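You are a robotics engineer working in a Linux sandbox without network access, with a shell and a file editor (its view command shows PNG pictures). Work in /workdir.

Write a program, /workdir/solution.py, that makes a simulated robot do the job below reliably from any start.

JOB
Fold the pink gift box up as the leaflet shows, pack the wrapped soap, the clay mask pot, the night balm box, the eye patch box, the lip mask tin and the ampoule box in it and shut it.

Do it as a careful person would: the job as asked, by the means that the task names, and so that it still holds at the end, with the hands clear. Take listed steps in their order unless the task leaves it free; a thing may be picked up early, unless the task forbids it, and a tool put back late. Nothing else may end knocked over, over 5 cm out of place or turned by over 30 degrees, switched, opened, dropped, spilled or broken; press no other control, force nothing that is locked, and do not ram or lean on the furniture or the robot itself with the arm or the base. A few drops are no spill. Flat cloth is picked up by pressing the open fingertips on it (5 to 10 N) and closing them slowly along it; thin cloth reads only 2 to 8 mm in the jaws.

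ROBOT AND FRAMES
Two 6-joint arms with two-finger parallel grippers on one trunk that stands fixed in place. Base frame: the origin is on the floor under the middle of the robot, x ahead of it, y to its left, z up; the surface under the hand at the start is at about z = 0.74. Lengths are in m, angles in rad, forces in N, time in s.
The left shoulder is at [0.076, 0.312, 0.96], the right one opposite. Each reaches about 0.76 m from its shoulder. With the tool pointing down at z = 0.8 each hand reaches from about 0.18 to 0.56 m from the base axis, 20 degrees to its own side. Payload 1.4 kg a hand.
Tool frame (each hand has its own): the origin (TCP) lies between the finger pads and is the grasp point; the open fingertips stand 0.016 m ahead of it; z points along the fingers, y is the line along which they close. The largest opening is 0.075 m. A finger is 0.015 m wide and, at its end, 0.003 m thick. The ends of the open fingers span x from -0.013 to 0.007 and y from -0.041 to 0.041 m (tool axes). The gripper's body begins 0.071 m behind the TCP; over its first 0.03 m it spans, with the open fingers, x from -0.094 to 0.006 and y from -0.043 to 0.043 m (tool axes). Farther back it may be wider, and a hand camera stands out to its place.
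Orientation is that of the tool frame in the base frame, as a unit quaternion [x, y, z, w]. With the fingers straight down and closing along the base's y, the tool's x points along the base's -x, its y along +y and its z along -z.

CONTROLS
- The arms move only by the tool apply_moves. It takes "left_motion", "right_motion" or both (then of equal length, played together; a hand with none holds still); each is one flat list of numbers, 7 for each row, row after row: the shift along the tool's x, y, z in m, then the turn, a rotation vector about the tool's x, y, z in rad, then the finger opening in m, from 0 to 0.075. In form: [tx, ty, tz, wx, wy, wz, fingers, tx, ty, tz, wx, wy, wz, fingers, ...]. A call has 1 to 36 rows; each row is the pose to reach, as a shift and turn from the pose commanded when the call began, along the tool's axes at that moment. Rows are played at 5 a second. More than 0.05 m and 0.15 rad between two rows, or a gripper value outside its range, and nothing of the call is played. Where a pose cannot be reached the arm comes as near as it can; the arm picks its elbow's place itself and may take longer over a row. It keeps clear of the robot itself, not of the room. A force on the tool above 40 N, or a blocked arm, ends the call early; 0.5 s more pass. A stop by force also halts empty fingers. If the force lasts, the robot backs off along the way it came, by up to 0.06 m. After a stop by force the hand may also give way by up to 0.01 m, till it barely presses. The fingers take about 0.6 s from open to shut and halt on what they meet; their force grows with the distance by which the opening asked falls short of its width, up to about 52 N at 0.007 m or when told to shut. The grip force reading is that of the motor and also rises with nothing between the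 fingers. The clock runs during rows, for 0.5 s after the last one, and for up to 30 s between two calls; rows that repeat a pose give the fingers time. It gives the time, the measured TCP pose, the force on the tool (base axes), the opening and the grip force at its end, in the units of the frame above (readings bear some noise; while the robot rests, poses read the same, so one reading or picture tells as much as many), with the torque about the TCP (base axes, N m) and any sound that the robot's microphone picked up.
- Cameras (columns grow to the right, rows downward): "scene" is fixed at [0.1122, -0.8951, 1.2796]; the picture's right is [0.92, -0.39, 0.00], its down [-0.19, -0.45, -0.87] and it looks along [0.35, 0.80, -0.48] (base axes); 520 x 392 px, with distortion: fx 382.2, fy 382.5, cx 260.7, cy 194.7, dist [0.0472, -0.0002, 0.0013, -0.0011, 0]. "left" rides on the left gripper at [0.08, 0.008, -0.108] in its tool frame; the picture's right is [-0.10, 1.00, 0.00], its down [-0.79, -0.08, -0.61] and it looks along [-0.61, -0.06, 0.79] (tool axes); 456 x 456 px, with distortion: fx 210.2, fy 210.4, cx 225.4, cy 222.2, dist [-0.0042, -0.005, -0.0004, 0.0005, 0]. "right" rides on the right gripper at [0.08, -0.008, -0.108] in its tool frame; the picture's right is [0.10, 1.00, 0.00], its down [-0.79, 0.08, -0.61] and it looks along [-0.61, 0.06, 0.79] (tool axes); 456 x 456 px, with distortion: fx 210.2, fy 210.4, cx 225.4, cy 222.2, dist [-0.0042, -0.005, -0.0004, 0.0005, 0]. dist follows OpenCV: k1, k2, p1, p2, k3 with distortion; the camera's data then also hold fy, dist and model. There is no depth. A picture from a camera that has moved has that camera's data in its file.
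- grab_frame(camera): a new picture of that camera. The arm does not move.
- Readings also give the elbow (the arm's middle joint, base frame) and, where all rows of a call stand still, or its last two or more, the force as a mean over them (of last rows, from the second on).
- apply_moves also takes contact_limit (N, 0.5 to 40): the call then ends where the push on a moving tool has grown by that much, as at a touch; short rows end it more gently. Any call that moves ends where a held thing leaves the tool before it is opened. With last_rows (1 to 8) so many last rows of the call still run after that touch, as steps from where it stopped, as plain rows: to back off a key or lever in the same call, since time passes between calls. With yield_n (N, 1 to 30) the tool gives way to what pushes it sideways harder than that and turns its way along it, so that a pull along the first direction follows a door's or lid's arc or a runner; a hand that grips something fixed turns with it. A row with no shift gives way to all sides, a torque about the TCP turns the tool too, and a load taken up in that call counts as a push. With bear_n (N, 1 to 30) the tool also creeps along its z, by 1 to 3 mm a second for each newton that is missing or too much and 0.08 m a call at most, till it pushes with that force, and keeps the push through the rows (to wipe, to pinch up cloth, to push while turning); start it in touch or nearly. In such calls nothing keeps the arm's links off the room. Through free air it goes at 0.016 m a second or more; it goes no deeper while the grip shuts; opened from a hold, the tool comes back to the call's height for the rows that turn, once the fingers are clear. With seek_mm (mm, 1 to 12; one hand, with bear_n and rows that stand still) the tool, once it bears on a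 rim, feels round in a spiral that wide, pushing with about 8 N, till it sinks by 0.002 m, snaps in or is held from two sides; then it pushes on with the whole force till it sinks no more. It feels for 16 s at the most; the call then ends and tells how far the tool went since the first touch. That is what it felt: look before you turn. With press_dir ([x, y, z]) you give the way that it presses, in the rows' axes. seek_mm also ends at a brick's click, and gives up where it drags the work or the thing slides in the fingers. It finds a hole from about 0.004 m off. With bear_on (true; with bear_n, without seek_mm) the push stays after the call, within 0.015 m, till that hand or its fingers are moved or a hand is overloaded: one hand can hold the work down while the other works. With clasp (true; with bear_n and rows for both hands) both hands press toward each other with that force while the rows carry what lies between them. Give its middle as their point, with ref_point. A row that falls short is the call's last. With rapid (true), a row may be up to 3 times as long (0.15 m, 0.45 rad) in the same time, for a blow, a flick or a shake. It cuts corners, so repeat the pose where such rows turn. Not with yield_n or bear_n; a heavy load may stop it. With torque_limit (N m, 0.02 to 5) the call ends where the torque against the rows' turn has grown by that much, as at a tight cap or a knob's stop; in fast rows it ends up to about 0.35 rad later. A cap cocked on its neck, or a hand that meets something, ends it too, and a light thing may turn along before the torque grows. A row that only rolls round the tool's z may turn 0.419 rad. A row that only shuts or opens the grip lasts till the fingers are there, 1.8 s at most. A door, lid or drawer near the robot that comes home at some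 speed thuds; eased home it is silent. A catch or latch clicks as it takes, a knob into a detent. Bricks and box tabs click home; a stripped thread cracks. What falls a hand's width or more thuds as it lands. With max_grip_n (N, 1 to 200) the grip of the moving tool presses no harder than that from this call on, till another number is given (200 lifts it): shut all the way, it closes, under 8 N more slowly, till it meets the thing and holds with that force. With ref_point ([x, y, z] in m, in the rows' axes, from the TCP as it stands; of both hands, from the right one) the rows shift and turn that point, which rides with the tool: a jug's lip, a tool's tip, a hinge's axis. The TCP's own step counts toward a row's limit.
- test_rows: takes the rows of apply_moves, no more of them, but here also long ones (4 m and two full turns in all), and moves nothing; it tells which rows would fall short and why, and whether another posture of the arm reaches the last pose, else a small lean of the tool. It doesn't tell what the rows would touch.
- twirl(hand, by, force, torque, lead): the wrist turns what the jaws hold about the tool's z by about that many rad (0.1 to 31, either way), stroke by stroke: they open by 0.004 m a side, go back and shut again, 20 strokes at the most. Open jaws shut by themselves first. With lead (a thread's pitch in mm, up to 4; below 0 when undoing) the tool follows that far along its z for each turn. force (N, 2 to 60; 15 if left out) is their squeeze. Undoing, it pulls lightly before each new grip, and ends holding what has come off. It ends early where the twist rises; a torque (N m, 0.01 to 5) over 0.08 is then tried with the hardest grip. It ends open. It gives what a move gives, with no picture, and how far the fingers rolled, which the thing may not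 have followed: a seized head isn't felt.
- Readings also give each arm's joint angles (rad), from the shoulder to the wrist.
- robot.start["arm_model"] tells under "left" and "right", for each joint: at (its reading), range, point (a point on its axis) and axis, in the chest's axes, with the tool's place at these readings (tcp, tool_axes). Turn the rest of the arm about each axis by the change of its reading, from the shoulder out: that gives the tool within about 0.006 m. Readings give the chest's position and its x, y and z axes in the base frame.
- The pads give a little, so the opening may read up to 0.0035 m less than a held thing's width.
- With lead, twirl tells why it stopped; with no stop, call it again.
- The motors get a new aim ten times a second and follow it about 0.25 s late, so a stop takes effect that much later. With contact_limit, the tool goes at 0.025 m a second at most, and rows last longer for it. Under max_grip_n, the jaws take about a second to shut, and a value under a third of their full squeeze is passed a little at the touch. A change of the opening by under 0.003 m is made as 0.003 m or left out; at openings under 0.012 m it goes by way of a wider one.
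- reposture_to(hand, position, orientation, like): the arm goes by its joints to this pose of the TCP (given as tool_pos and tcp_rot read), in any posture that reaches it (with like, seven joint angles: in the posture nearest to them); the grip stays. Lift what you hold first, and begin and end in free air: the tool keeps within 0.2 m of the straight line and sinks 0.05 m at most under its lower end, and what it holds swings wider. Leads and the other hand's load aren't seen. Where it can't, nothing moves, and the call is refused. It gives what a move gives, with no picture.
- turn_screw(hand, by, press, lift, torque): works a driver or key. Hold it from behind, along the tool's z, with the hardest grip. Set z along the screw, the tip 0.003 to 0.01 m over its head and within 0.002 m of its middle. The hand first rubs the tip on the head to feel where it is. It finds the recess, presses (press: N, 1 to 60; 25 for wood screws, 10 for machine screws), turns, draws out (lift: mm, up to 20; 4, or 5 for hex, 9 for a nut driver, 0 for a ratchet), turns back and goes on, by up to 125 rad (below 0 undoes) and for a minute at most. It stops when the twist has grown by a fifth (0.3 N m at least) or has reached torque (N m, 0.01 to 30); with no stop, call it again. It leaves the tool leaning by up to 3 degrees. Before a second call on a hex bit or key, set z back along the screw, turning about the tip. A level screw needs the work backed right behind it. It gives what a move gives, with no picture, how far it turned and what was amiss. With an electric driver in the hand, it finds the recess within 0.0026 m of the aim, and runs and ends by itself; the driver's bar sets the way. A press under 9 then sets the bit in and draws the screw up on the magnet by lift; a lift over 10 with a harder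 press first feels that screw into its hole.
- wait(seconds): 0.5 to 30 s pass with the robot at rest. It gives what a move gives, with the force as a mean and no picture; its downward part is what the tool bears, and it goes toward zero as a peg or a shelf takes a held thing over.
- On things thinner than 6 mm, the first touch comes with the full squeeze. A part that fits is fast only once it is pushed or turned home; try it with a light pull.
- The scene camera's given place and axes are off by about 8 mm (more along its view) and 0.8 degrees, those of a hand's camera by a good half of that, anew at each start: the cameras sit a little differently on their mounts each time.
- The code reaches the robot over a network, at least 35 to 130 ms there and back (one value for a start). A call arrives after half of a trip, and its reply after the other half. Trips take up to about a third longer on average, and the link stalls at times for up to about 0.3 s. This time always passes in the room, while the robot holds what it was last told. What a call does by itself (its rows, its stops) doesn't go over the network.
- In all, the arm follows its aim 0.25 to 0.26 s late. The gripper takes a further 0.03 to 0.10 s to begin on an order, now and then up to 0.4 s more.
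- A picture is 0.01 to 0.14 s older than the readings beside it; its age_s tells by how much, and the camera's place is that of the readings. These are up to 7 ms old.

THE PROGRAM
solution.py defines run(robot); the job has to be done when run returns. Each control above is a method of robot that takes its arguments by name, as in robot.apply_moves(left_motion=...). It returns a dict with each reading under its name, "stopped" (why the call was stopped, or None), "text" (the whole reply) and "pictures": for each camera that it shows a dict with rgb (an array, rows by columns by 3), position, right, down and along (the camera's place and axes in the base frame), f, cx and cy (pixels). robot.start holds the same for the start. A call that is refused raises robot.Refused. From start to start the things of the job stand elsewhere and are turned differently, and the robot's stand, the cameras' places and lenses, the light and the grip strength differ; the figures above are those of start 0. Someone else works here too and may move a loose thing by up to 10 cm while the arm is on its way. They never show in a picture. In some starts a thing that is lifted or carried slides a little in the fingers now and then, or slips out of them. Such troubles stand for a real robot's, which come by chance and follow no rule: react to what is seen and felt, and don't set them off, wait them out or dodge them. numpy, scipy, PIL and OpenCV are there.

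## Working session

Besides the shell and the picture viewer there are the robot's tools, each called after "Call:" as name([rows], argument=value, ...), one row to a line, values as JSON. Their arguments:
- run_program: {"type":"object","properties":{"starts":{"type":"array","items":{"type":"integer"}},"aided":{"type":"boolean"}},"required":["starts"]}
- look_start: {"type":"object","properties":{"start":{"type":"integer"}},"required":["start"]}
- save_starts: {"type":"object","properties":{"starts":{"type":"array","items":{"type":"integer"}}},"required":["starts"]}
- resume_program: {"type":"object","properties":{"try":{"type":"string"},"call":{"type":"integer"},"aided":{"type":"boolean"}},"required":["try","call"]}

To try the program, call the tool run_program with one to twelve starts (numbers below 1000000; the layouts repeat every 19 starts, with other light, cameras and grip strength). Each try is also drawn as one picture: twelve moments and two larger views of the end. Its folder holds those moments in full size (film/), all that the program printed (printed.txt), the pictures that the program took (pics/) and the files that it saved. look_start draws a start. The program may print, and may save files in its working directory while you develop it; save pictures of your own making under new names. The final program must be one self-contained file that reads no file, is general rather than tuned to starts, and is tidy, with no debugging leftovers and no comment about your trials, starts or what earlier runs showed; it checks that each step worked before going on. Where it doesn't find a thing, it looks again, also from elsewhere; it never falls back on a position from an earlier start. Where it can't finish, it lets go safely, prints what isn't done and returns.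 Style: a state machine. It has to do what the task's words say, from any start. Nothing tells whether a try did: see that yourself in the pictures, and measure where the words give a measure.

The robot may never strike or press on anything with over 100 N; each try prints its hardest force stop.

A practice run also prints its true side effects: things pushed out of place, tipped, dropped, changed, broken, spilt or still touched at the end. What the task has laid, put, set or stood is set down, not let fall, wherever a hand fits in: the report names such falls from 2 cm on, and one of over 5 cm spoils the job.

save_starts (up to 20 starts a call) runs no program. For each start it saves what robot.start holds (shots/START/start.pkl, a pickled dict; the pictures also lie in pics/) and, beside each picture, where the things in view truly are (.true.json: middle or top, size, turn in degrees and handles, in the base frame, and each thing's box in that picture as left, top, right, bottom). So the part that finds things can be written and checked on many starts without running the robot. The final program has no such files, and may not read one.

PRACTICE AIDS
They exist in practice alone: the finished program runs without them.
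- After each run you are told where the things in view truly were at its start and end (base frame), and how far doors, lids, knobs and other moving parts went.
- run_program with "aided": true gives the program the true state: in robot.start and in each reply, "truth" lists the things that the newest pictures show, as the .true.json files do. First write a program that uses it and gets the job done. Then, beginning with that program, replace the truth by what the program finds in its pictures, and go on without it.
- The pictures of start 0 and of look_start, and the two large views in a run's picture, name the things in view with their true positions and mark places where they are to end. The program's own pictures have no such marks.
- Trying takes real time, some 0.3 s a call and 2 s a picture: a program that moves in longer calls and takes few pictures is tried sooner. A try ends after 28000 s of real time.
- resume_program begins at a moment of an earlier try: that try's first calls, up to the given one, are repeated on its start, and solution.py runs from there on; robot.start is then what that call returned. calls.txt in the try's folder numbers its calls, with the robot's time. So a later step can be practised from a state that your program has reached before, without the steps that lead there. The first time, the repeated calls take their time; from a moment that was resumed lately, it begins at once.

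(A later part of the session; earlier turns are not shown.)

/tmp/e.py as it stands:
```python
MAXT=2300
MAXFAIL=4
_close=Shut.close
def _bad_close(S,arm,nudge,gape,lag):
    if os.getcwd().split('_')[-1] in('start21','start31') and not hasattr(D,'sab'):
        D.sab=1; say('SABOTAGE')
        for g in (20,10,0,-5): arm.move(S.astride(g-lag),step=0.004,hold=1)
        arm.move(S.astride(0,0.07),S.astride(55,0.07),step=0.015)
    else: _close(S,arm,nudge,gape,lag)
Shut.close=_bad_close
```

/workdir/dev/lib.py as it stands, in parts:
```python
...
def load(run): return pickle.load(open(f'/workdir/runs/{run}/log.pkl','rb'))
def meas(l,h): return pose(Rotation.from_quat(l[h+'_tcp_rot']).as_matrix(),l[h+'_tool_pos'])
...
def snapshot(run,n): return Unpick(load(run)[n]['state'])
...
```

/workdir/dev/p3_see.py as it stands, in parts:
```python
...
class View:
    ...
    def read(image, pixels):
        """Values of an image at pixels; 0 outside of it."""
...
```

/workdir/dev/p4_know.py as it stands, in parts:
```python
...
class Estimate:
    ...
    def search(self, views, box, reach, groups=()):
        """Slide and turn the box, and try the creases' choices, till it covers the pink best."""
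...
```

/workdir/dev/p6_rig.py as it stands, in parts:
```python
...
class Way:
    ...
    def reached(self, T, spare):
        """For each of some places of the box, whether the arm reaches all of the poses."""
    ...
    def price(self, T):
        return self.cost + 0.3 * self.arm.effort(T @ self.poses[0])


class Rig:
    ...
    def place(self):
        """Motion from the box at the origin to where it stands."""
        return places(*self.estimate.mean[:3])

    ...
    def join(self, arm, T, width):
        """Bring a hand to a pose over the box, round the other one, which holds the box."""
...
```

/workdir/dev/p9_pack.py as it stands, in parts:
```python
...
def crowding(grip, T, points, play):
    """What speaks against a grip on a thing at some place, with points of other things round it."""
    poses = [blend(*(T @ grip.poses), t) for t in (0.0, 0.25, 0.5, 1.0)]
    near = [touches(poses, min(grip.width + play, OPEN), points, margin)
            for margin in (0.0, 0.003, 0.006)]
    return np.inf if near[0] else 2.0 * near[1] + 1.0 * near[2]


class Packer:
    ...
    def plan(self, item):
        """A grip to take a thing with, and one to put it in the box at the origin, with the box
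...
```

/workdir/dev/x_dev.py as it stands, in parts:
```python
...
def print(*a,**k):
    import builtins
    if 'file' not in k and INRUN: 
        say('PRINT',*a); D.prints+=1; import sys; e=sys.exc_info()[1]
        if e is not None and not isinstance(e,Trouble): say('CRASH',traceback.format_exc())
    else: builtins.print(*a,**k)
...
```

```bash
cd /workdir; sed -n 43,60p runs/078_start21/log.txt | cut -c1-150; cat > /tmp/t.py <<'E'
exec(open('/workdir/dev/lib.py').read())
job=snapshot('078_start26',1084); rig=job.rig; P=job.packer
print(rig.estimate.mean[:3])
for it in P.items: print(it.name,it.packed,it.lost,it.misses,it.place[:3,3],np.degrees(math.atan2(*it.place[1::-1,0])))
item=P.items[5]
grips,rims=item.grips(),P.rims(item)
for g in grips:
    if g.reached(item.place[None],0.0)[0]: print(g.kind,g.width,round(g.price(item.place),1),crowding(g,item.place,rims,0.016))
spots=P.spots(rims); print(len(spots)//18, np.unique(spots[:,:2,3].round(2),axis=0).tolist())
E
python3 /tmp/t.py
```

```text
#44 SLIDE by 0 0 14 drag
#45   travel<fly r tip [ 435 -179   81] err [-2  1  0] w 75.0 g 0 F [-4 -2  1] [436 -183 0 y-10 t0] 
#46   touch<bear r tip [ 436 -179   15] err [-1  2  2] w 75.0 g 0 F [-1  1  2] [436 -183 0 y-10 t0] 
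#47   settle<touch r tip [ 437 -180   12] err [ 0  1 -1] w 75.0 g 0 F [0 0 2] [436 -183 0 y-10 t0] 
#48   touch<bear r tip [ 436 -180    2] err [-1  0  0] w 75.0 g 0 F [-1  0  2] [436 -183 0 y-10 t0] 
#49   touch<bear r tip [ 436 -180    1] err [0 0 0] w 75.0 g 0 F [-5 -2  5] [436 -183 0 y-10 t0] 
#50   touch<bear r tip [ 436 -180    0] err [-1  0  2] w 75.0 g 0 F [-3  0  9] [437 -183 0 y-10 t0] 
#51   bear<pin r tip [ 435 -179   -2] err [11 -4  8] w 74.8 g 0 F [-2  1 22] [437 -183 0 y-10 t0] 
#52   bear<pin r tip [ 435 -179   -1] err [11 -4  9] w 74.8 g 0 F [-4 -1 18] [437 -183 0 y-10 t0] 
#53   drag<slide r tip [ 430 -174   -1] err [8 2 9] w 74.8 g 0 F [ 2  5 17] [437 -183 0 y-10 t0] 
#54   drag<slide r tip [ 431 -175    0] err [8 1 9] w 74.8 g 0 F [-4  4 15] [437 -183 0 y-10 t0] 
#55   drag<slide r tip [ 431 -176    0] err [ 9 -1  9] w 74.8 g 0 F [-7  3 18] [437 -183 0 y-10 t0] 
#56   drag<slide r tip [ 432 -176    0] err [10 -1  9] w 74.8 g 0 F [-7  4 18] [437 -183 0 y-10 t0] 
#57   lift_off<drag r tip [ 432 -175   11] err [ 0  1 -4] w 75.0 g 0 F [ 1  0 -3] [437 -183 0 y-10 t0] 
#58   rise<fly r tip [ 436 -174   66] err [ 4  2 -4] w 75.0 g 0 F [ 0  1 -2] [437 -183 0 y-10 t0] 
#59   travel<fly r tip [ 419 -162  137] err [-1  1 -3] w 75.0 g 0 F [ 1  1 -3] [437 -183 0 y-10 t0] 
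#61 LOOK good True 0.86 at 0.437 -0.181 -10 err [0.8 4.2 0.2]  0.2s
#61 SLIDE by 0 0 14 drag
[ 0.413 -0.11  -0.501]
lip mask tin True False 0 [ 0.425 -0.086  0.742] 61.31472297852258
eye patch box True False 0 [ 0.443 -0.164  0.742] 59.59584959313011
clay mask pot True False 0 [ 0.375 -0.06   0.742] 61.31472297852258
wrapped soap True False 2 [ 0.343 -0.109  0.742] 56.158102822345164
night balm box True False 2 [ 0.481 -0.106  0.742] 63.03359636391505
ampoule box False False 1 [0.575 0.142 0.742] 94.29718346348119
(<__main__.Arm object at 0x7f3a25b096a0>, 30, 0) 0.034 4.3 0.0
(<__main__.Arm object at 0x7f3a25b096a0>, 37, 0) 0.034 5.7 0.0
(<__main__.Arm object at 0x7f3a25b096a0>, 40, 0) 0.034 6.3 0.0
(<__main__.Arm object at 0x7f3a25b096a0>, 43, 0) 0.034 6.9 0.0
(<__main__.Arm object at 0x7f3a25b096a0>, 20, 90) 0.06 3.2 0.0
(<__main__.Arm object at 0x7f3a25b096a0>, 30, 90) 0.06 5.2 0.0
(<__main__.Arm object at 0x7f3a25b096a0>, 37, 90) 0.06 6.7 0.0
(<__main__.Arm object at 0x7f3a25b096a0>, 40, 90) 0.06 7.4 0.0
(<__main__.Arm object at 0x7f3a25b096a0>, 43, 90) 0.06 8.1 0.0
721 [[0.3, -0.68], [0.3, -0.66], [0.3, -0.64], [0.3, -0.62], [0.3, -0.6], [0.3, -0.58], [0.3, -0.56], [0.3, -0.54], [0.3, -0.52], [0.3, -0.5], [0.3, -0.48], [0.3, -0.46], [0.3, -0.44], [0.3, -0.42], [0.3, -0.4], [0.3, -0.38], [0.3, -0.36], [0.3, -0.34], [0.3, -0.32], [0.3, -0.3], [0.3, -0.28], [0.3, -0.26], [0.32, -0.68], [0.32, -0.66], [0.32, -0.64], [0.32, -0.62], [0.32, -0.6], [0.32, -0.58], [0.32, -0.56], [0.32, -0.54], [0.32, -0.52], [0.32, -0.5], [0.32, -0.48], [0.32, -0.46], [0.32, -0.44], [0.32, -0.42], [0.32, -0.4], [0.32, -0.38], [0.32, -0.36], [0.32, -0.34], [0.32, -0.32], [0.32, -0.3], [0.32, -0.28], [0.32, 0.2], [0.32, 0.22], [0.32, 0.24], [0.32, 0.26], [0.34, -0.68], [0.34, -0.66], [0.34, -0.64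], [0.34, -0.62], [0.34, -0.6], [0.34, -0.58], [0.34, -0.56], [0.34, -0.54], [0.34, -0.52], [0.34, -0.5], [0.34, -0.48], [0.34, -0.46], [0.34, -0.44], [0.34, -0.42], [0.34, -0.4], [0.34, -0.38], [0.34, -0.36], [0.34, -0.34], [0.34, -0.32], [0.34, -0.3], [0.34, 0.24], [0.34, 0.26], [0.34, 0.28], [0.34, 0.3], [0.34, 0.32], [0.34, 0.34], [0.34, 0.36], [0.34, 0.38], [0.34, 0.4], [0.34, 0.42], [0.34, 0.44], [0.36, -0.68], [0.36, -0.66], [0.36, -0.64], [0.36, -0.62], [0.36, -0.6], [0.36, -0.58], [0.36, -0.56], [0.36, -0.54], [0.36, -0.52], [0.36, -0.5], [0.36, -0.48], [0.36, -0.46], [0.36, -0.44], [0.36, -0.42], [0.36, -0.4], [0.36, -0.38], [0.36, -0.36], [0.36, -0.34], [0.36, -0.3], [0.36, 0.28], [0.36, 0.3], [0.36, 0.32], [0.36, 0.34], [0.36, 0.36], [0.36, 0.38], [0.36, 0.4], [0.36, 0.42], [0.36, 0.44], [0.38, -0.68], [0.38, -0.66], [0.38, -0.64], [0.38, -0.62], [0.38, -0.6], [0.38, -0.58], [0.38, -0.56], [0.38, -0.54], [0.38, -0.52], [0.38, -0.5], [0.38, -0.48], [0.38, -0.46], [0.38, -0.44], [0.38, -0.42], [0.38, -0.4], [0.38, -0.38], [0.38, 0.3], [0.38, 0.32], [0.38, 0.34], [0.38, 0.36], [0.38, 0.38], [0.38, 0.4], [0.38, 0.42], [0.38, 0.44], [0.38, 0.46], [0.4, -0.68], [0.4, -0.66], [0.4, -0.64], [0.4, -0.62], [0.4, -0.6], [0.4, -0.58], [0.4, -0.56], [0.4, -0.54], [0.4, -0.52], [0.4, -0.5], [0.4, -0.48], [0.4, -0.46], [0.4, -0.44], [0.4, -0.42], [0.4, -0.4], [0.4, -0.38], [0.4, 0.32], [0.4, 0.34], [0.4, 0.36], [0.4, 0.38], [0.4, 0.4], [0.4, 0.42], [0.4, 0.44], [0.4, 0.46], [0.42, -0.68], [0.42, -0.66], [0.42, -0.64], [0.42, -0.62], [0.42, -0.6], [0.42, -0.58], [0.42, -0.56], [0.42, -0.54], [0.42, -0.52], [0.42, -0.5], [0.42, -0.48], [0.42, -0.46], [0.42, -0.44], [0.42, -0.42], [0.42, -0.4], [0.42, -0.38], [0.42, 0.34], [0.42, 0.36], [0.42, 0.38], [0.42, 0.4], [0.42, 0.42],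 [0.42, 0.44], [0.42, 0.46], [0.43, 0.05], [0.43, 0.14], [0.44, -0.68], [0.44, -0.66], [0.44, -0.64], [0.44, -0.62], [0.44, -0.6], [0.44, -0.58], [0.44, -0.56], [0.44, -0.54], [0.44, -0.52], [0.44, -0.5], [0.44, -0.48], [0.44, -0.46], [0.44, -0.44], [0.44, -0.42], [0.44, -0.4], [0.44, -0.38], [0.44, -0.36], [0.44, 0.36], [0.44, 0.38], [0.44, 0.4], [0.44, 0.42], [0.44, 0.44], [0.44, 0.46], [0.44, 0.48], [0.46, -0.68], [0.46, -0.66], [0.46, -0.64], [0.46, -0.62], [0.46, -0.6], [0.46, -0.58], [0.46, -0.56], [0.46, -0.54], [0.46, -0.52], [0.46, -0.5], [0.46, -0.48], [0.46, -0.46], [0.46, -0.44], [0.46, -0.42], [0.46, -0.4], [0.46, -0.38], [0.46, -0.36], [0.46, -0.34], [0.46, 0.36], [0.46, 0.38], [0.46, 0.4], [0.46, 0.42], [0.46, 0.44], [0.46, 0.46], [0.46, 0.48], [0.48, -0.68], [0.48, -0.66], [0.48, -0.64], [0.48, -0.62], [0.48, -0.6], [0.48, -0.58], [0.48, -0.56], [0.48, -0.54], [0.48, -0.52], [0.48, -0.5], [0.48, -0.48], [0.48, -0.46], [0.48, -0.44], [0.48, -0.42], [0.48, -0.4], [0.48, -0.38], [0.48, -0.36], [0.48, -0.34], [0.48, -0.32], [0.48, 0.36], [0.48, 0.38], [0.48, 0.4], [0.48, 0.42], [0.48, 0.44], [0.48, 0.46], [0.48, 0.48], [0.5, -0.68], [0.5, -0.66], [0.5, -0.64], [0.5, -0.62], [0.5, -0.6], [0.5, -0.58], [0.5, -0.56], [0.5, -0.54], [0.5, -0.52], [0.5, -0.5], [0.5, -0.48], [0.5, -0.46], [0.5, -0.44], [0.5, -0.42], [0.5, -0.4], [0.5, -0.38], [0.5, -0.36], [0.5, -0.34], [0.5, -0.32], [0.5, -0.3], [0.5, 0.14], [0.5, 0.36], [0.5, 0.38], [0.5, 0.4], [0.5, 0.42], [0.5, 0.44], [0.5, 0.46], [0.5, 0.48], [0.51, 0.05], [0.52, -0.68], [0.52, -0.66], [0.52, -0.64], [0.52, -0.62], [0.52, -0.6], [0.52, -0.58], [0.52, -0.56], [0.52, -0.54], [0.52, -0.52], [0.52, -0.5], [0.52, -0.48], [0.52, -0.46], [0.52, -0.44], [0.52, -0.42], [0.52, -0.4], [0.52, -0.38], [0.52, -0.36], [0.52,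 -0.34], [0.52, -0.32], [0.52, -0.3], [0.52, -0.28], [0.52, -0.26], [0.52, 0.36], [0.52, 0.38], [0.52, 0.4], [0.52, 0.42], [0.52, 0.44], [0.52, 0.46], [0.52, 0.48], [0.52, 0.5], [0.54, -0.68], [0.54, -0.66], [0.54, -0.64], [0.54, -0.62], [0.54, -0.6], [0.54, -0.58], [0.54, -0.56], [0.54, -0.54], [0.54, -0.52], [0.54, -0.5], [0.54, -0.48], [0.54, -0.46], [0.54, -0.44], [0.54, -0.42], [0.54, -0.4], [0.54, -0.38], [0.54, -0.36], [0.54, -0.34], [0.54, -0.32], [0.54, -0.3], [0.54, -0.28], [0.54, -0.26], [0.54, -0.24], [0.54, -0.22], [0.54, -0.2], [0.54, 0.36], [0.54, 0.38], [0.54, 0.4], [0.54, 0.42], [0.54, 0.44], [0.54, 0.46], [0.54, 0.48], [0.54, 0.5], [0.56, -0.68], [0.56, -0.66], [0.56, -0.64], [0.56, -0.62], [0.56, -0.6], [0.56, -0.58], [0.56, -0.56], [0.56, -0.54], [0.56, -0.52], [0.56, -0.5], [0.56, -0.48], [0.56, -0.46], [0.56, -0.44], [0.56, -0.42], [0.56, -0.4], [0.56, -0.38], [0.56, -0.36], [0.56, -0.34], [0.56, -0.32], [0.56, -0.3], [0.56, -0.28], [0.56, -0.26], [0.56, -0.24], [0.56, -0.22], [0.56, -0.2], [0.56, -0.18], [0.56, -0.16], [0.56, 0.38], [0.56, 0.4], [0.56, 0.42], [0.56, 0.44], [0.56, 0.46], [0.56, 0.48], [0.56, 0.5], [0.58, -0.68], [0.58, -0.66], [0.58, -0.64], [0.58, -0.62], [0.58, -0.6], [0.58, -0.58], [0.58, -0.56], [0.58, -0.54], [0.58, -0.52], [0.58, -0.5], [0.58, 0.14], [0.58, 0.38], [0.58, 0.4], [0.58, 0.42], [0.58, 0.44], [0.58, 0.46], [0.58, 0.48], [0.58, 0.5], [0.59, 0.05], [0.6, -0.68], [0.6, -0.66], [0.6, -0.64], [0.6, -0.62], [0.6, -0.6], [0.6, -0.58], [0.6, -0.56], [0.6, -0.54], [0.6, -0.52], [0.6, -0.5], [0.6, 0.36], [0.6, 0.38], [0.6, 0.4], [0.6, 0.42], [0.6, 0.44], [0.6, 0.46], [0.6, 0.48], [0.6, 0.5], [0.62, -0.68], [0.62, -0.66], [0.62, -0.64], [0.62, -0.62], [0.62, -0.6], [0.62, -0.58], [0.62, -0.56], [0.62, -0.54], [0.62, -0.52], [0.62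, -0.5], [0.62, 0.36], [0.62, 0.38], [0.62, 0.4], [0.62, 0.42], [0.62, 0.44], [0.62, 0.46], [0.62, 0.48], [0.62, 0.5], [0.64, -0.68], [0.64, -0.66], [0.64, -0.64], [0.64, -0.62], [0.64, -0.6], [0.64, -0.58], [0.64, -0.56], [0.64, -0.54], [0.64, -0.52], [0.64, -0.5], [0.64, 0.34], [0.64, 0.36], [0.64, 0.38], [0.64, 0.4], [0.64, 0.42], [0.64, 0.44], [0.64, 0.46], [0.64, 0.48], [0.64, 0.5], [0.66, -0.68], [0.66, -0.66], [0.66, -0.64], [0.66, -0.62], [0.66, -0.6], [0.66, -0.58], [0.66, -0.56], [0.66, -0.54], [0.66, -0.52], [0.66, 0.34], [0.66, 0.36], [0.66, 0.38], [0.66, 0.4], [0.66, 0.42], [0.66, 0.44], [0.66, 0.46], [0.66, 0.48], [0.66, 0.5], [0.68, -0.68], [0.68, -0.66], [0.68, -0.64], [0.68, -0.62], [0.68, -0.6], [0.68, -0.58], [0.68, -0.56], [0.68, -0.54], [0.68, -0.52], [0.68, 0.34], [0.68, 0.36], [0.68, 0.38], [0.68, 0.4], [0.68, 0.42], [0.68, 0.44], [0.68, 0.46], [0.68, 0.48], [0.68, 0.5], [0.7, -0.68], [0.7, -0.66], [0.7, -0.64], [0.7, -0.62], [0.7, -0.6], [0.7, -0.58], [0.7, -0.56], [0.7, -0.54], [0.7, -0.52], [0.7, 0.32], [0.7, 0.34], [0.7, 0.36], [0.7, 0.38], [0.7, 0.4], [0.7, 0.42], [0.7, 0.44], [0.7, 0.46], [0.7, 0.48], [0.7, 0.5], [0.72, -0.68], [0.72, -0.66], [0.72, -0.64], [0.72, -0.62], [0.72, -0.6], [0.72, -0.58], [0.72, -0.56], [0.72, -0.54], [0.72, -0.52], [0.72, 0.28], [0.72, 0.3], [0.72, 0.32], [0.72, 0.34], [0.72, 0.36], [0.72, 0.38], [0.72, 0.4], [0.72, 0.42], [0.72, 0.44], [0.72, 0.46], [0.72, 0.48], [0.72, 0.5], [0.74, -0.66], [0.74, -0.64], [0.74, -0.62], [0.74, -0.6], [0.74, -0.58], [0.74, -0.56], [0.74, -0.54], [0.74, -0.52], [0.74, 0.24], [0.74, 0.26], [0.74, 0.28], [0.74, 0.3], [0.74, 0.32], [0.74, 0.34], [0.74, 0.36], [0.74, 0.38], [0.74, 0.4], [0.74, 0.42], [0.74, 0.44], [0.74, 0.46], [0.74, 0.48], [0.74, 0.5], [0.76, -0.66], [0.76, -0.64],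 [0.76, -0.62], [0.76, -0.6], [0.76, -0.58], [0.76, -0.56], [0.76, -0.54], [0.76, -0.52], [0.76, 0.26], [0.76, 0.28], [0.76, 0.3], [0.76, 0.32], [0.76, 0.34], [0.76, 0.36], [0.76, 0.38], [0.76, 0.4], [0.76, 0.42], [0.76, 0.44], [0.76, 0.46], [0.76, 0.48], [0.76, 0.5], [0.78, -0.64], [0.78, -0.62], [0.78, -0.6], [0.78, -0.58], [0.78, -0.56], [0.78, -0.54], [0.78, -0.52], [0.78, 0.3], [0.78, 0.32], [0.78, 0.34], [0.78, 0.36], [0.78, 0.38], [0.78, 0.4], [0.78, 0.42], [0.78, 0.44], [0.78, 0.46], [0.78, 0.48], [0.78, 0.5], [0.8, -0.62], [0.8, -0.6], [0.8, -0.58], [0.8, -0.56], [0.8, -0.54], [0.8, -0.52], [0.8, 0.32], [0.8, 0.34], [0.8, 0.36], [0.8, 0.38], [0.8, 0.4], [0.8, 0.42], [0.8, 0.44], [0.8, 0.46], [0.8, 0.48], [0.8, 0.5], [0.82, -0.6], [0.82, -0.58], [0.82, -0.56], [0.82, -0.54], [0.82, -0.52], [0.82, 0.34], [0.82, 0.36], [0.82, 0.38], [0.82, 0.4], [0.82, 0.42], [0.82, 0.44], [0.82, 0.46], [0.82, 0.48], [0.82, 0.5], [0.84, -0.6], [0.84, -0.58], [0.84, -0.56], [0.84, -0.54], [0.84, -0.52], [0.84, -0.36], [0.84, -0.34], [0.84, 0.38], [0.84, 0.4], [0.84, 0.42], [0.84, 0.44], [0.84, 0.46], [0.84, 0.48], [0.86, -0.58], [0.86, -0.56], [0.86, -0.54], [0.86, -0.52], [0.86, -0.5], [0.86, -0.48], [0.86, -0.4], [0.86, -0.38], [0.86, -0.36], [0.86, -0.34], [0.86, -0.32], [0.86, 0.4], [0.86, 0.42], [0.86, 0.44], [0.86, 0.46], [0.86, 0.48], [0.88, -0.54], [0.88, -0.52], [0.88, -0.5], [0.88, -0.48], [0.88, -0.46], [0.88, -0.44], [0.88, -0.42], [0.88, -0.4], [0.88, -0.38], [0.88, -0.36], [0.88, -0.34], [0.88, -0.32], [0.88, -0.3], [0.9, -0.52], [0.9, -0.5], [0.9, -0.48], [0.9, -0.46], [0.9, -0.44], [0.9, -0.42], [0.9, -0.4], [0.9, -0.38], [0.9, -0.36], [0.9, -0.34], [0.9, -0.32], [0.9, -0.3], [0.9, -0.28], [0.92, -0.48], [0.92, -0.46], [0.92, -0.44], [0.92, -0.42], [0.92, -0.4], [0.92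, -0.38], [0.92, -0.36], [0.92, -0.34], [0.92, -0.32], [0.92, -0.3], [0.92, -0.28], [0.92, -0.26], [0.94, -0.44], [0.94, -0.42], [0.94, -0.4], [0.94, -0.38], [0.94, -0.36], [0.94, -0.34], [0.94, -0.32], [0.94, -0.3], [0.94, -0.28], [0.94, -0.26], [0.94, -0.24], [0.96, -0.4], [0.96, -0.38], [0.96, -0.36], [0.96, -0.34], [0.96, -0.32], [0.96, -0.3], [0.96, -0.28], [0.96, -0.26], [0.96, -0.24], [0.96, -0.22], [0.98, -0.4], [0.98, -0.38], [0.98, -0.36], [0.98, -0.34], [0.98, -0.32], [0.98, -0.3], [0.98, -0.28], [0.98, -0.26], [0.98, -0.24], [0.98, -0.22], [0.98, -0.2]]
```

```bash
cd /workdir; cat > /tmp/t.py <<'E'
exec(open('/workdir/dev/lib.py').read())
job=snapshot('078_start26',1084); rig=job.rig; P=job.packer
item=P.items[5]
_st=rig.station
def st(ways,*a,**k):
    print('puts',len(ways),sorted([(round(w.cost,1),w.arm.hand[0],w.kind[1:],bool(w.reached(rig.place[None],0)[0])) for w in ways])[:14]); t=_st(ways,*a,**k); print('team',t and (t[0].arm.hand,t[0].kind[1:],t[0].cost)); return t
rig.station=st
_lo=P.layover
def lo(item,takes,spots):
    print('layover',len(spots),[(g.kind[1:],int(g.reached(spots,0.008).sum())) for g in takes]); print(np.unique(spots[:,:2,3].round(2),axis=0)[:30].tolist()); r=_lo(item,takes,spots); print(r); return r
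P.layover=lo
print(P.plan(item))
E
python3 /tmp/t.py; cat > /tmp/dr.py <<'E'
import re,glob,sys
for f in sorted(glob.glob('/workdir/runs/07[5-9]_*/log.txt')+glob.glob('/workdir/runs/08*/log.txt')):
    last=None;want=None;out=[]
    for l in open(f):
        m=re.search(r'LOOK \w+ \w+ \S+ at (\S+) (\S+) (\S+)',l)
        if m:
            p=[float(m[1])*1000,float(m[2])*1000,float(m[3])]
            if want and last: out.append('%d,%d,%d>%.0f,%.0f,%.0f'%(*want,*[a-b for a,b in zip(p,last)]))
            last=p;want=None
        m=re.search(r'SLIDE by (\S+) (\S+) (\S+) drag',l)
        if m: want=[int(x) for x in m.groups()]
    if out: print(f.split('/')[3],' '.join(out))
E
python3 /tmp/dr.py
```

```text
puts 24 [(np.float64(6.6), 'l', (10, 0), False), (np.float64(6.7), 'r', (0, 0), True), (np.float64(6.7), 'r', (10, 0), False), (np.float64(6.9), 'l', (0, 0), False), (np.float64(7.0), 'l', (20, 0), False), (np.float64(7.2), 'l', (30, 0), False), (np.float64(7.5), 'r', (20, 0), False), (np.float64(7.7), 'r', (0, 0), False), (np.float64(7.9), 'l', (0, 0), False), (np.float64(8.1), 'l', (10, 0), False), (np.float64(8.4), 'l', (37, 0), False), (np.float64(8.4), 'r', (10, 0), True), (np.float64(8.4), 'r', (20, 0), True), (np.float64(8.7), 'l', (20, 0), False)]
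team ('right', (0, 0), np.float64(6.700111225494506))
layover 26 [((20, 90), 0), ((30, 90), 0), ((37, 0), 5), ((40, 0), 7), ((37, 90), 2), ((43, 0), 13), ((30, 0), 0), ((40, 90), 7), ((43, 90), 11)]
[[0.3, -0.32], [0.3, -0.3], [0.3, -0.28], [0.3, -0.26], [0.32, -0.3], [0.32, -0.28], [0.34, -0.3]]
None
None
076_start6 30,0,0>18,-1,1 0,-45,14>21,-23,2
076_start7 -90,45,14>-80,42,9 60,45,-14>27,35,-2 30,0,-14>24,-6,-2
077_start1 60,0,0>47,-2,3
077_start10 60,-45,0>43,-38,2 -13,0,-6>-2,-1,0
077_start12 30,0,14>43,0,5
077_start2 60,-45,28>70,-42,19 -30,-45,0>-31,-36,2
077_start6 30,-135,14>50,-108,4 -30,-45,14>-23,-34,4
077_start8 30,-90,14>35,-73,7 0,0,14>0,0,0 0,0,14>0,1,0 0,0,14>1,-1,0 0,0,14>-1,1,0 0,0,14>29,4,3
078_start21 60,-45,28>67,-44,18 -30,0,14>-16,-3,1 0,0,14>0,-1,0 0,0,14>1,-1,0 0,0,14>0,-1,1 0,0,14>22,3,4 -30,0,14>-16,-3,2 -30,0,0>-16,0,0
078_start23 60,0,0>42,0,2
078_start26 -30,0,-14>-18,4,-1
078_start27 30,-90,14>38,-74,8 0,0,14>-1,0,0 0,-45,0>0,-33,1
078_start31 30,0,14>44,0,6
078_start33 30,-45,14>43,-30,6
078_start34 30,0,0>21,-4,1
078_start35 30,-45,0>20,-43,0
078_start37 60,-45,14>67,-36,5 30,0,0>29,-1,0
```

```bash
cd /workdir; cat > /tmp/t.py <<'E'
exec(open('/workdir/dev/lib.py').read())
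import re
for run in ['078_start21','077_start8','077_start2','078_start27','078_start31','078_start33','078_start37','076_start7']:
    L=load(run); lines=open(f'/workdir/runs/{run}/log.txt').read().split('\n'); out=[]
    for i,l in enumerate(lines):
        if 'drag<slide' in l and 'bear<pin' in lines[i-1] and 'lift_off' not in l:
            n=int(l.split()[0][1:])-1; h='right' if ' r tip' in l else 'left'
            n0=max(int(x.split()[0][1:]) for x in lines[max(0,i-14):i] if 'touch<bear' in x and int(re.search(r'tip \[\s*\S+\s+\S+\s+(\S+)\]',x)[1])>7)
            r=L[n]['last']; r0=L[n0]['last']; T=meas(r,h); tq=T[:3,:3].T@(np.array(r[h+'_ft_torque'])-r0[h+'_ft_torque'])
            out.append('%.2f/%.0fN/%.1f'%(tq[0],r[h+'_force'][2]-r0[h+'_force'][2],np.degrees(T[2,1])))
    print(run,' '.join(out))
E
python3 /tmp/t.py
```

```text
078_start21 0.49/15N/-0.8 0.48/14N/-3.0 0.58/15N/-3.5 0.59/17N/-3.5 0.61/14N/-3.5 -0.77/14N/-3.6 -0.76/16N/-3.6 0.65/14N/3.8
077_start8 0.72/17N/1.9 -0.68/17N/1.9 0.35/16N/1.9 0.81/18N/2.1 0.49/13N/2.2 -0.75/15N/-2.1
077_start2 -0.36/17N/-0.9 0.51/15N/-3.5
078_start27 0.80/17N/2.1 -0.62/17N/1.9 0.76/17N/2.2
078_start31 0.27/15N/0.1
078_start33 0.53/12N/4.2
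078_start37 -0.25/13N/1.9 0.21/10N/-5.3
076_start7 0.52/14N/-0.6 0.07/16N/-2.8 0.58/17N/-1.6
```

```bash
cd /workdir; cat /tmp/pe.py | head -30; python3 /tmp/pe.py 078 | cut -c1-230 | tail -24; python3 /tmp/pe.py 077 | cut -c1-230 | tail -24
```

```text
exec(open('/workdir/dev/lib.py').read())
import re
rows=[]
for d in sorted(glob.glob('/workdir/runs/%s_start*'%sys.argv[1])):
    run=d.split('/')[-1]; L=load(run); f=None; o=[]; stops=0
    for l in open(d+'/log.txt'):
        if re.match(r'#(\d+) (STOP|SHORT)',l): stops+=1
        m=re.match(r'#(\d+) FETCH (.*) (left|right) \((\d+), (\d+)\) w\d+ seat (-?\d+) (-?\d+) (-?\d+)',l)
        if ' FETCH ' in l: f=m
        m=re.match(r'#(\d+) SEE deliver (\w+) (\w+) .*true uvz \[ *(-?\d+) +(-?\d+) +(-?\d+)\] yaw (\d+)',l)
        if m and f and 'state' in L[int(m[1])]:
            job=Unpick(L[int(m[1])]['state']); it=[i for i in job.packer.items if i.name==f[2]][0]
            t=np.array([int(m[4]),int(m[5])]); p=np.array([int(f[6]),int(f[7])]); e=it.seat[:2,3]*1000 if it.seat is not None else np.array([999,999])
            o.append('%s%s%s %d,%d/%.0f,%.0f%s%s'%(m[2],f[3][0],f[4],*(t-p),*(e-t),'' if m[3]=='True' else '?','' if int(m[6])<15 else ' z'+m[6])); rows.append([*(t-p),*(e-t),m[3]=='True',int(f[4]),f[3]=='left'])
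    print(run[4:],stops,' | '.join(o))
r=np.array(rows); print('true-plan',r[:,:2].mean(0),r[:,:2].std(0),'est-true',r[r[:,4]>0,2:4].mean(0),r[r[:,4]>0,2:4].std(0))
start21 2 lipl0 1,2/-1,-2 | eyel10 0,4/2,-6 | clal0 1,0/-1,-1 | wral10 1,8/0,-6 | nigl30 -2,6/2,-6? | ampl20 -2,-2/-0,-3
start22 1 lipr0 -2,8/-3,-4 | eyer20 -11,3/-1,-5 | clar0 -1,1/-3,-1 | wrar10 3,8/-2,-3 | nigr0 -1,7/-1,-10 | ampr20 5,2/6,-2 z19
start23 0 lipr0 3,3/-2,-2 | eyer0 2,-2/-2,-0 | clal0 3,3/-4,-4 | wral20 2,7/-2,-10 | nigr10 0,0/-0,-5 | ampr10 2,-1/-0,-2
start26 3 lipr0 0,4/-0,-3 | eyer10 -2,3/-1,-1 | clal20 0,-1/-1,2 | wral0 -1,3/-2,2 | nigr20 -2,7/3,-9 | ampr10 4,-2/-1,-2
start27 2 lipl20 1,4/-1,-4? | eyel0 2,3/1,-1 | clal20 5,-3/-3,5 | wral0 3,4/-2,2 | nigl0 -2,5/2,-10 | ampl0 1,6/0,1
start30 5 
start31 1 lipl0 1,3/0,-2 | eyel20 1,5/2,-3 | clal0 3,-1/-0,-1 | wral0 1,4/-1,-6 | nigl20 -1,0/6,-7 | ampl20 1,1/2,-2
start33 0 lipl20 -2,1/0,-1 | eyel0 2,1/-1,-3 | clal0 -2,2/1,1 | wral10 4,3/1,-6 | nigl0 0,2/3,-8 | ampl20 -4,1/1,-3
start34 2 lipl20 1,3/-1,-3? | eyer0 2,3/0,-1 | clar0 6,0/0,-2 | wrar10 -1,-9/-1,10 | ampr0 1,-1/-2,2 | nigr0 1,-4/0,-3
start35 0 lipr0 1,-2/-0,0 | eyer20 -7,2/1,-2 | clal20 4,3/-4,-3? | wral20 0,10/1,-9 | nigr10 -1,0/0,1 | ampr0 2,1/-2,-2
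start36 3 lipl20 3,-1/-2,0 | eyel10 1,7/-1,-4 | clal0 2,0/-3,1 | wral0 2,2/-5,-0 | nigl0 0,0/0,-2 | ampl20 -2,-2/-2,1
start37 3 lipl0 0,3/0,-3 | eyer0 1,-5/0,1 | clar20 13,-10/-6,2 | wral10 3,8/-4,-6 z25 | nigl20 -3,-2/1,-0 | ampl20 -4,2/7,-4
true-plan [0.636 1.818] [3.122 3.77 ] est-true [-0.377 -2.248] [2.303 3.566]
start0 3 lipl20 -1,6/1,-6? | eyer0 -1,5/0,-7 | clar30 6,-10/-4,-3 | wrar0 -1,1/-2,1 | nigr10 -5,1/3,-1 | ampr20 -2,2/2,-0 z20
start1 4 lipl10 0,6/0,-6? | eyel10 0,11/2,-9 | clal0 1,2/-2,-2 | wral10 0,5/0,-5 | nigl0 -1,-1/1,-3 | ampl10 0,6/1,-4
start10 6 lipl20 -1,7/1,-7? | eyer10 4,4/-2,-3 | clal20 1,-3/-3,2 | wral20 0,3/0,-12 | ampl30 -6,3/2,-3
start11 1 lipl20 -2,1/2,1 | eyer0 1,-1/-0,1 | clal10 2,0/-3,-4 | wral0 -1,4/1,-1 | nigr10 -5,1/1,0 | ampr0 2,-1/-1,-1
start12 3 lipl0 -2,3/1,-3 | eyer0 0,0/2,2 | clal0 0,-1/2,0 | wral20 2,6/1,-8 | nigl20 0,-2/-0,2 | ampl30 -3,2/4,-3
start13 3 lipl20 -4,-1/4,3 | eyer0 2,9/-1,-1 | clal10 3,4/1,-1 | wral10 4,4/-1,-7 | nigl20 -2,-5/0,2 | ampl20 2,-1/1,-1
start2 1 lipl20 -6,1/3,1 | eyel0 0,0/1,-1 | clal0 1,3/-1,-1 | wral0 3,-3/-0,7 | nigl20 1,-2/-0,2 | ampl20 -1,-1/1,-1
start3 5 lipl0 1,1/2,2 | eyer20 -8,3/-2,-2 | clar37 5,-10/-5,2 | wral20 0,8/-4,-10 z24 | nigl20 0,-1/-1,2 | ampl20 2,8/1,-7
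start5 0 lipl0 3,3/-3,-1 | eyel20 -1,8/7,-9 | clal0 2,2/-1,-2 | wral20 4,1/-2,-2 | nigl0 -4,-4/-1,5 | ampl20 4,0/-4,0?
start6 1 lipr0 -2,7/2,-7 | eyer0 0,-2/1,-3 | clar30 5,-16/-0,-2 | wrar0 3,3/-2,-5 | nigl0 3,0/-2,0 | ampl20 1,5/-3,-20 z33
start8 3 lipl20 -1,0/2,1 | eyer20 0,-8/0,8? | clal20 -9,0/9,0? | wral0 -1,-1/1,-6 | nigr30 -3,-7/4,4 | ampl40 1,2/7,-1
start9 0 lipl20 3,5/-3,-5? | eyer30 1,-11/-1,11? | clar30 5,-2/-2,-2 | wral20 1,7/-0,-8 | nigr10 2,1/3,3 | ampr0 3,1/0,1
true-plan [0.155 1.   ] [2.968 4.812] est-true [ 0.289 -2.047] [2.355 4.478]
```

```bash
cd /workdir; for d in runs/077_* runs/078_*; do if grep -q "packed and shut" $d/log.txt; then echo -n "${d#runs/} "; grep LOOK $d/log.txt | tail -1 | grep -oE "(True|False) [0-9.]+| back [-0-9/?]+| lid [-0-9/?]+| flap [-0-9/?]+" | tr -d '\n'; echo; fi; done; sed -n '/^class Nudge/,$p' dev/p8_wall.py
```

```text
077_start0 True 0.81 back 87/88 lid 93/95 flap 50/85
077_start1 True 0.90 back 87/88 lid 96/94 flap 14/85
077_start12 True 0.84 back 89/88 lid 95/95 flap 14/85
077_start2 True 0.77 back 89/90 lid 90/93 flap 19/87
077_start5 True 0.83 back 88/88 lid 95/94 flap 18/85
077_start9 True 0.89 back 88/88 lid 96/94 flap 20/84
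078_start21 True 0.87 back 87/88 lid 94/95 flap 19/85
078_start22 True 0.87 back 87/88 lid 97/95 flap 24/85
078_start23 True 0.85 back 86/88 lid 94/95 flap 33/85
078_start26 True 0.67 back 86/87 lid 86/86 flap 26/92
078_start31 True 0.83 back 88/88 lid 94/95 flap 19/85
078_start33 True 0.85 back 86/88 lid 93/95 flap 20/85
078_start34 True 0.88 back 87/88 lid 96/95 flap 19/85
078_start35 True 0.90 back 87/88 lid 96/95 flap 23/85
078_start36 True 0.93 back 87/88 lid 95/94 flap 20/84
078_start37 True 0.80 back 87/88 lid 94/95 flap 14/85
class Nudge:
    """The shut fingers lean over the front wall. They back the box, and then push the flap in."""

    def __init__(self, box, side, pitch):
        self.crease, self.side, self.pitch = Crease(box, "front"), side, pitch

    def at(self, v, z, slant=60):
        return tool_at(self.crease.point + (v - 0.0745) * self.crease.out + z * UP,
                       self.crease.grip(slant, self.side, self.pitch), [0.0015, self.side * PAD, TIP[2]])

    def on(self, gape, fold, clear=0.0):
        """For the angle by which the lid is still open, and that of the flap."""
        v, z, _ = (0.142 * heading(gape) + 0.029 * heading(gape - fold)
                   + clear * heading(gape - fold + 90) + [-0.0765, 0.052, 0.0])
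        return self.at(v, z)

    def poses(self):
        return [self.at(0.078, 0.032, 46), self.at(0.115, 0.04, 46), self.at(0.125, 0.14),
                self.on(30, 45, 0.045), self.at(0.054, 0.068)]


class Shut(Stroke):
    """The shut fingers get behind the lid's end and stand it up. Then they go down to its hinge and
    astride it: one backs the back wall, and the other lowers the lid while the other hand pushes
    the flap in."""
    LEAN, GAPE = 38, 30
    watched = (0.0, -0.03)
    outcomes = [choices(5.0, back=(0, 90), lid=(0, 95)), choices(5.0, flap=(10, 95))]

    def __init__(self, box, side, pitch):
        self.crease, self.side, self.pitch = Crease(box, "back"), side, pitch
        back, lid = raised(box, "back"), raised(box, "lid")
        self.stay = 30.0 * (back + lid > 70)
        self.stages = [(min(back + 0.87 * (slant - back - lid), 90), slant,
                        np.interp(slant, [60, 100], [0.012, 0.025]))
                       for slant in np.arange(back + lid, 108, 4) if back + lid < 90]
        back, slant, _ = self.stages[-1] if self.stages else (back, back + lid, None)
        lid, depth = slant - back, np.interp(back, [70, 88], [0.118, 0.097])
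        self.stages += [(angle, angle + lid, depth) for angle in np.linspace(back, 90, 6)]
        self.stages += [(90, slant, 0.097) for slant in np.linspace(90 + lid, 178 - self.GAPE, 6)]

    def held(self, point, width):
        """With the front fingertip at a point."""
        return tool_at(point, self.crease.grip(90 - self.LEAN, self.side, self.pitch),
                       [0.0015, self.side * width / 2, TIP[2]]), width

    def behind(self, back, slant, depth, clear=0.0):
        """For the angles of the back wall and of the lid over the table, that far from its end."""
        edge, along = self.crease.at(0.052, back), max(slant, 90 - self.LEAN)
        point = (edge + 0.142 * self.crease.way(slant) - depth * self.crease.way(along)
                 + (PAD + clear) * self.crease.way(along - 90))
        return self.held(point, np.clip(1.6 * (point[2] - TABLE - 0.015), 0, OPEN) * (depth > 0.05))

    def astride(self, gape, width=0.058):
        """For the angle by which the lid is still open."""
        return self.held(self.crease.point - 0.047 * self.crease.out
                         + (0.0528 + 0.047 * math.tan(math.radians(gape))) * UP, width)

    def hover(self):
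        T, width = self.behind(*self.stages[0], 0.022)
        return shifted(T, -0.07 * T[:3, 2]), width

    def poses(self):
        rows = [self.hover(), self.behind(*self.stages[0], 0.022),
                *(self.behind(*stage) for stage in self.stages[:-11:3]),
                *(self.astride(gape) for gape in (55, self.GAPE, -10))]
        return [T for T, _ in rows]

    def play(self, arm, aid):
        rig, other = arm.rig, arm.other
        backing, low, high, over, _ = Nudge(rig.box, *aid.kind).poses()
        rig.join(other, high, 0.0)
        other.move(low, shifted(backing, -0.012 * self.crease.out), step=0.02, hold=1)
        other.settle(0.002)
        other.move(backing, step=0.006)
        arm.move(self.behind(*self.stages[0], 0.022), step=0.025, hold=1)
        arm.settle(0.003)
        arm.move(*[self.behind(*stage) for stage in self.stages], step=0.015)
        arm.move(self.astride(self.GAPE), step=0.005, hold=1)
        other.move(low, high, over, step=0.025, hold=1)
        rig.estimate.assume("back", math.radians(89), 0.03)
        rig.estimate.assume("lid", math.radians(90 - self.GAPE), 0.1)
        lag = 0.0                       # by how much the lid stands higher than is asked for
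        for _ in range(3):
            rig.estimate.loosen(0.05, "flap")
            with contextlib.suppress(Trouble):
                rig.glance(other, [choices(2.0, lid=(42, 78))])
            gape = 180 - raised(rig.box, "back") - raised(rig.box, "lid")
            before, self.crease = self.crease, Crease(rig.box, "back")
            if abs(gape - self.GAPE) < 3.5 and np.linalg.norm(self.crease.point - before.point) < 0.005:
                break
            lag += 0.7 * (gape - self.GAPE)
            arm.move(self.astride(self.GAPE - lag), step=0.005, hold=1)
            gape = self.GAPE + 0.3 * (gape - self.GAPE)
        self.close(arm, Nudge(rig.box, *aid.kind), gape, lag)

    def close(self, arm, nudge, gape, lag):
        other, fold = arm.other, raised(arm.rig.box, "flap")
        more = 0.002 * np.clip(arm.rig.tries["Shut", "back", "lid"] - 2, 0, 2)     # after tries that failed
        other.move(nudge.on(gape, fold, 0.02), hold=1)
        other.settle()
        other.move(*[nudge.on(gape, angle) for angle in np.linspace(fold + 7, 110, 5)],
                   step=0.008, hold=1)
        other.settle()
        for gape, v, z in ((24, 0.053, 0.079), (18, 0.054, 0.068), (13, 0.058, 0.06)):
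            arm.move(self.astride(gape - lag))
            other.move(nudge.at(v - more, z), step=0.008, hold=1)
            other.settle(0.002)
        arm.move(self.astride(6 - lag), hold=1)
        other.move(nudge.at(0.09, 0.075), nudge.at(0.12, 0.1), step=0.015)
        free = arm.get("force")[2]
        for gape in range(0, -21, -5):
            arm.move(self.astride(gape - lag), step=0.004, hold=1)
            if arm.get("force")[2] > max(free, 3) + 6:
                break
        arm.move(self.astride(0, 0.07), self.astride(55, 0.07), step=0.015)


def shut_lid(rig):
    kinds = {(side, pitch): 0.1 * abs(pitch) for side in (1, -1) for pitch in (0, -15, -28)}
    nudges = [Way(rig.left, Nudge(rig.model, side, pitch).poses(), 0.1 * abs(pitch),
                  kind=(side, pitch), beside=slice(-2, None))
              for side in (1, -1) for pitch in (0, 15, -15, 28, -28)]
    return perform(rig, Shut, kinds, aids=nudges, arms=[rig.right])
```

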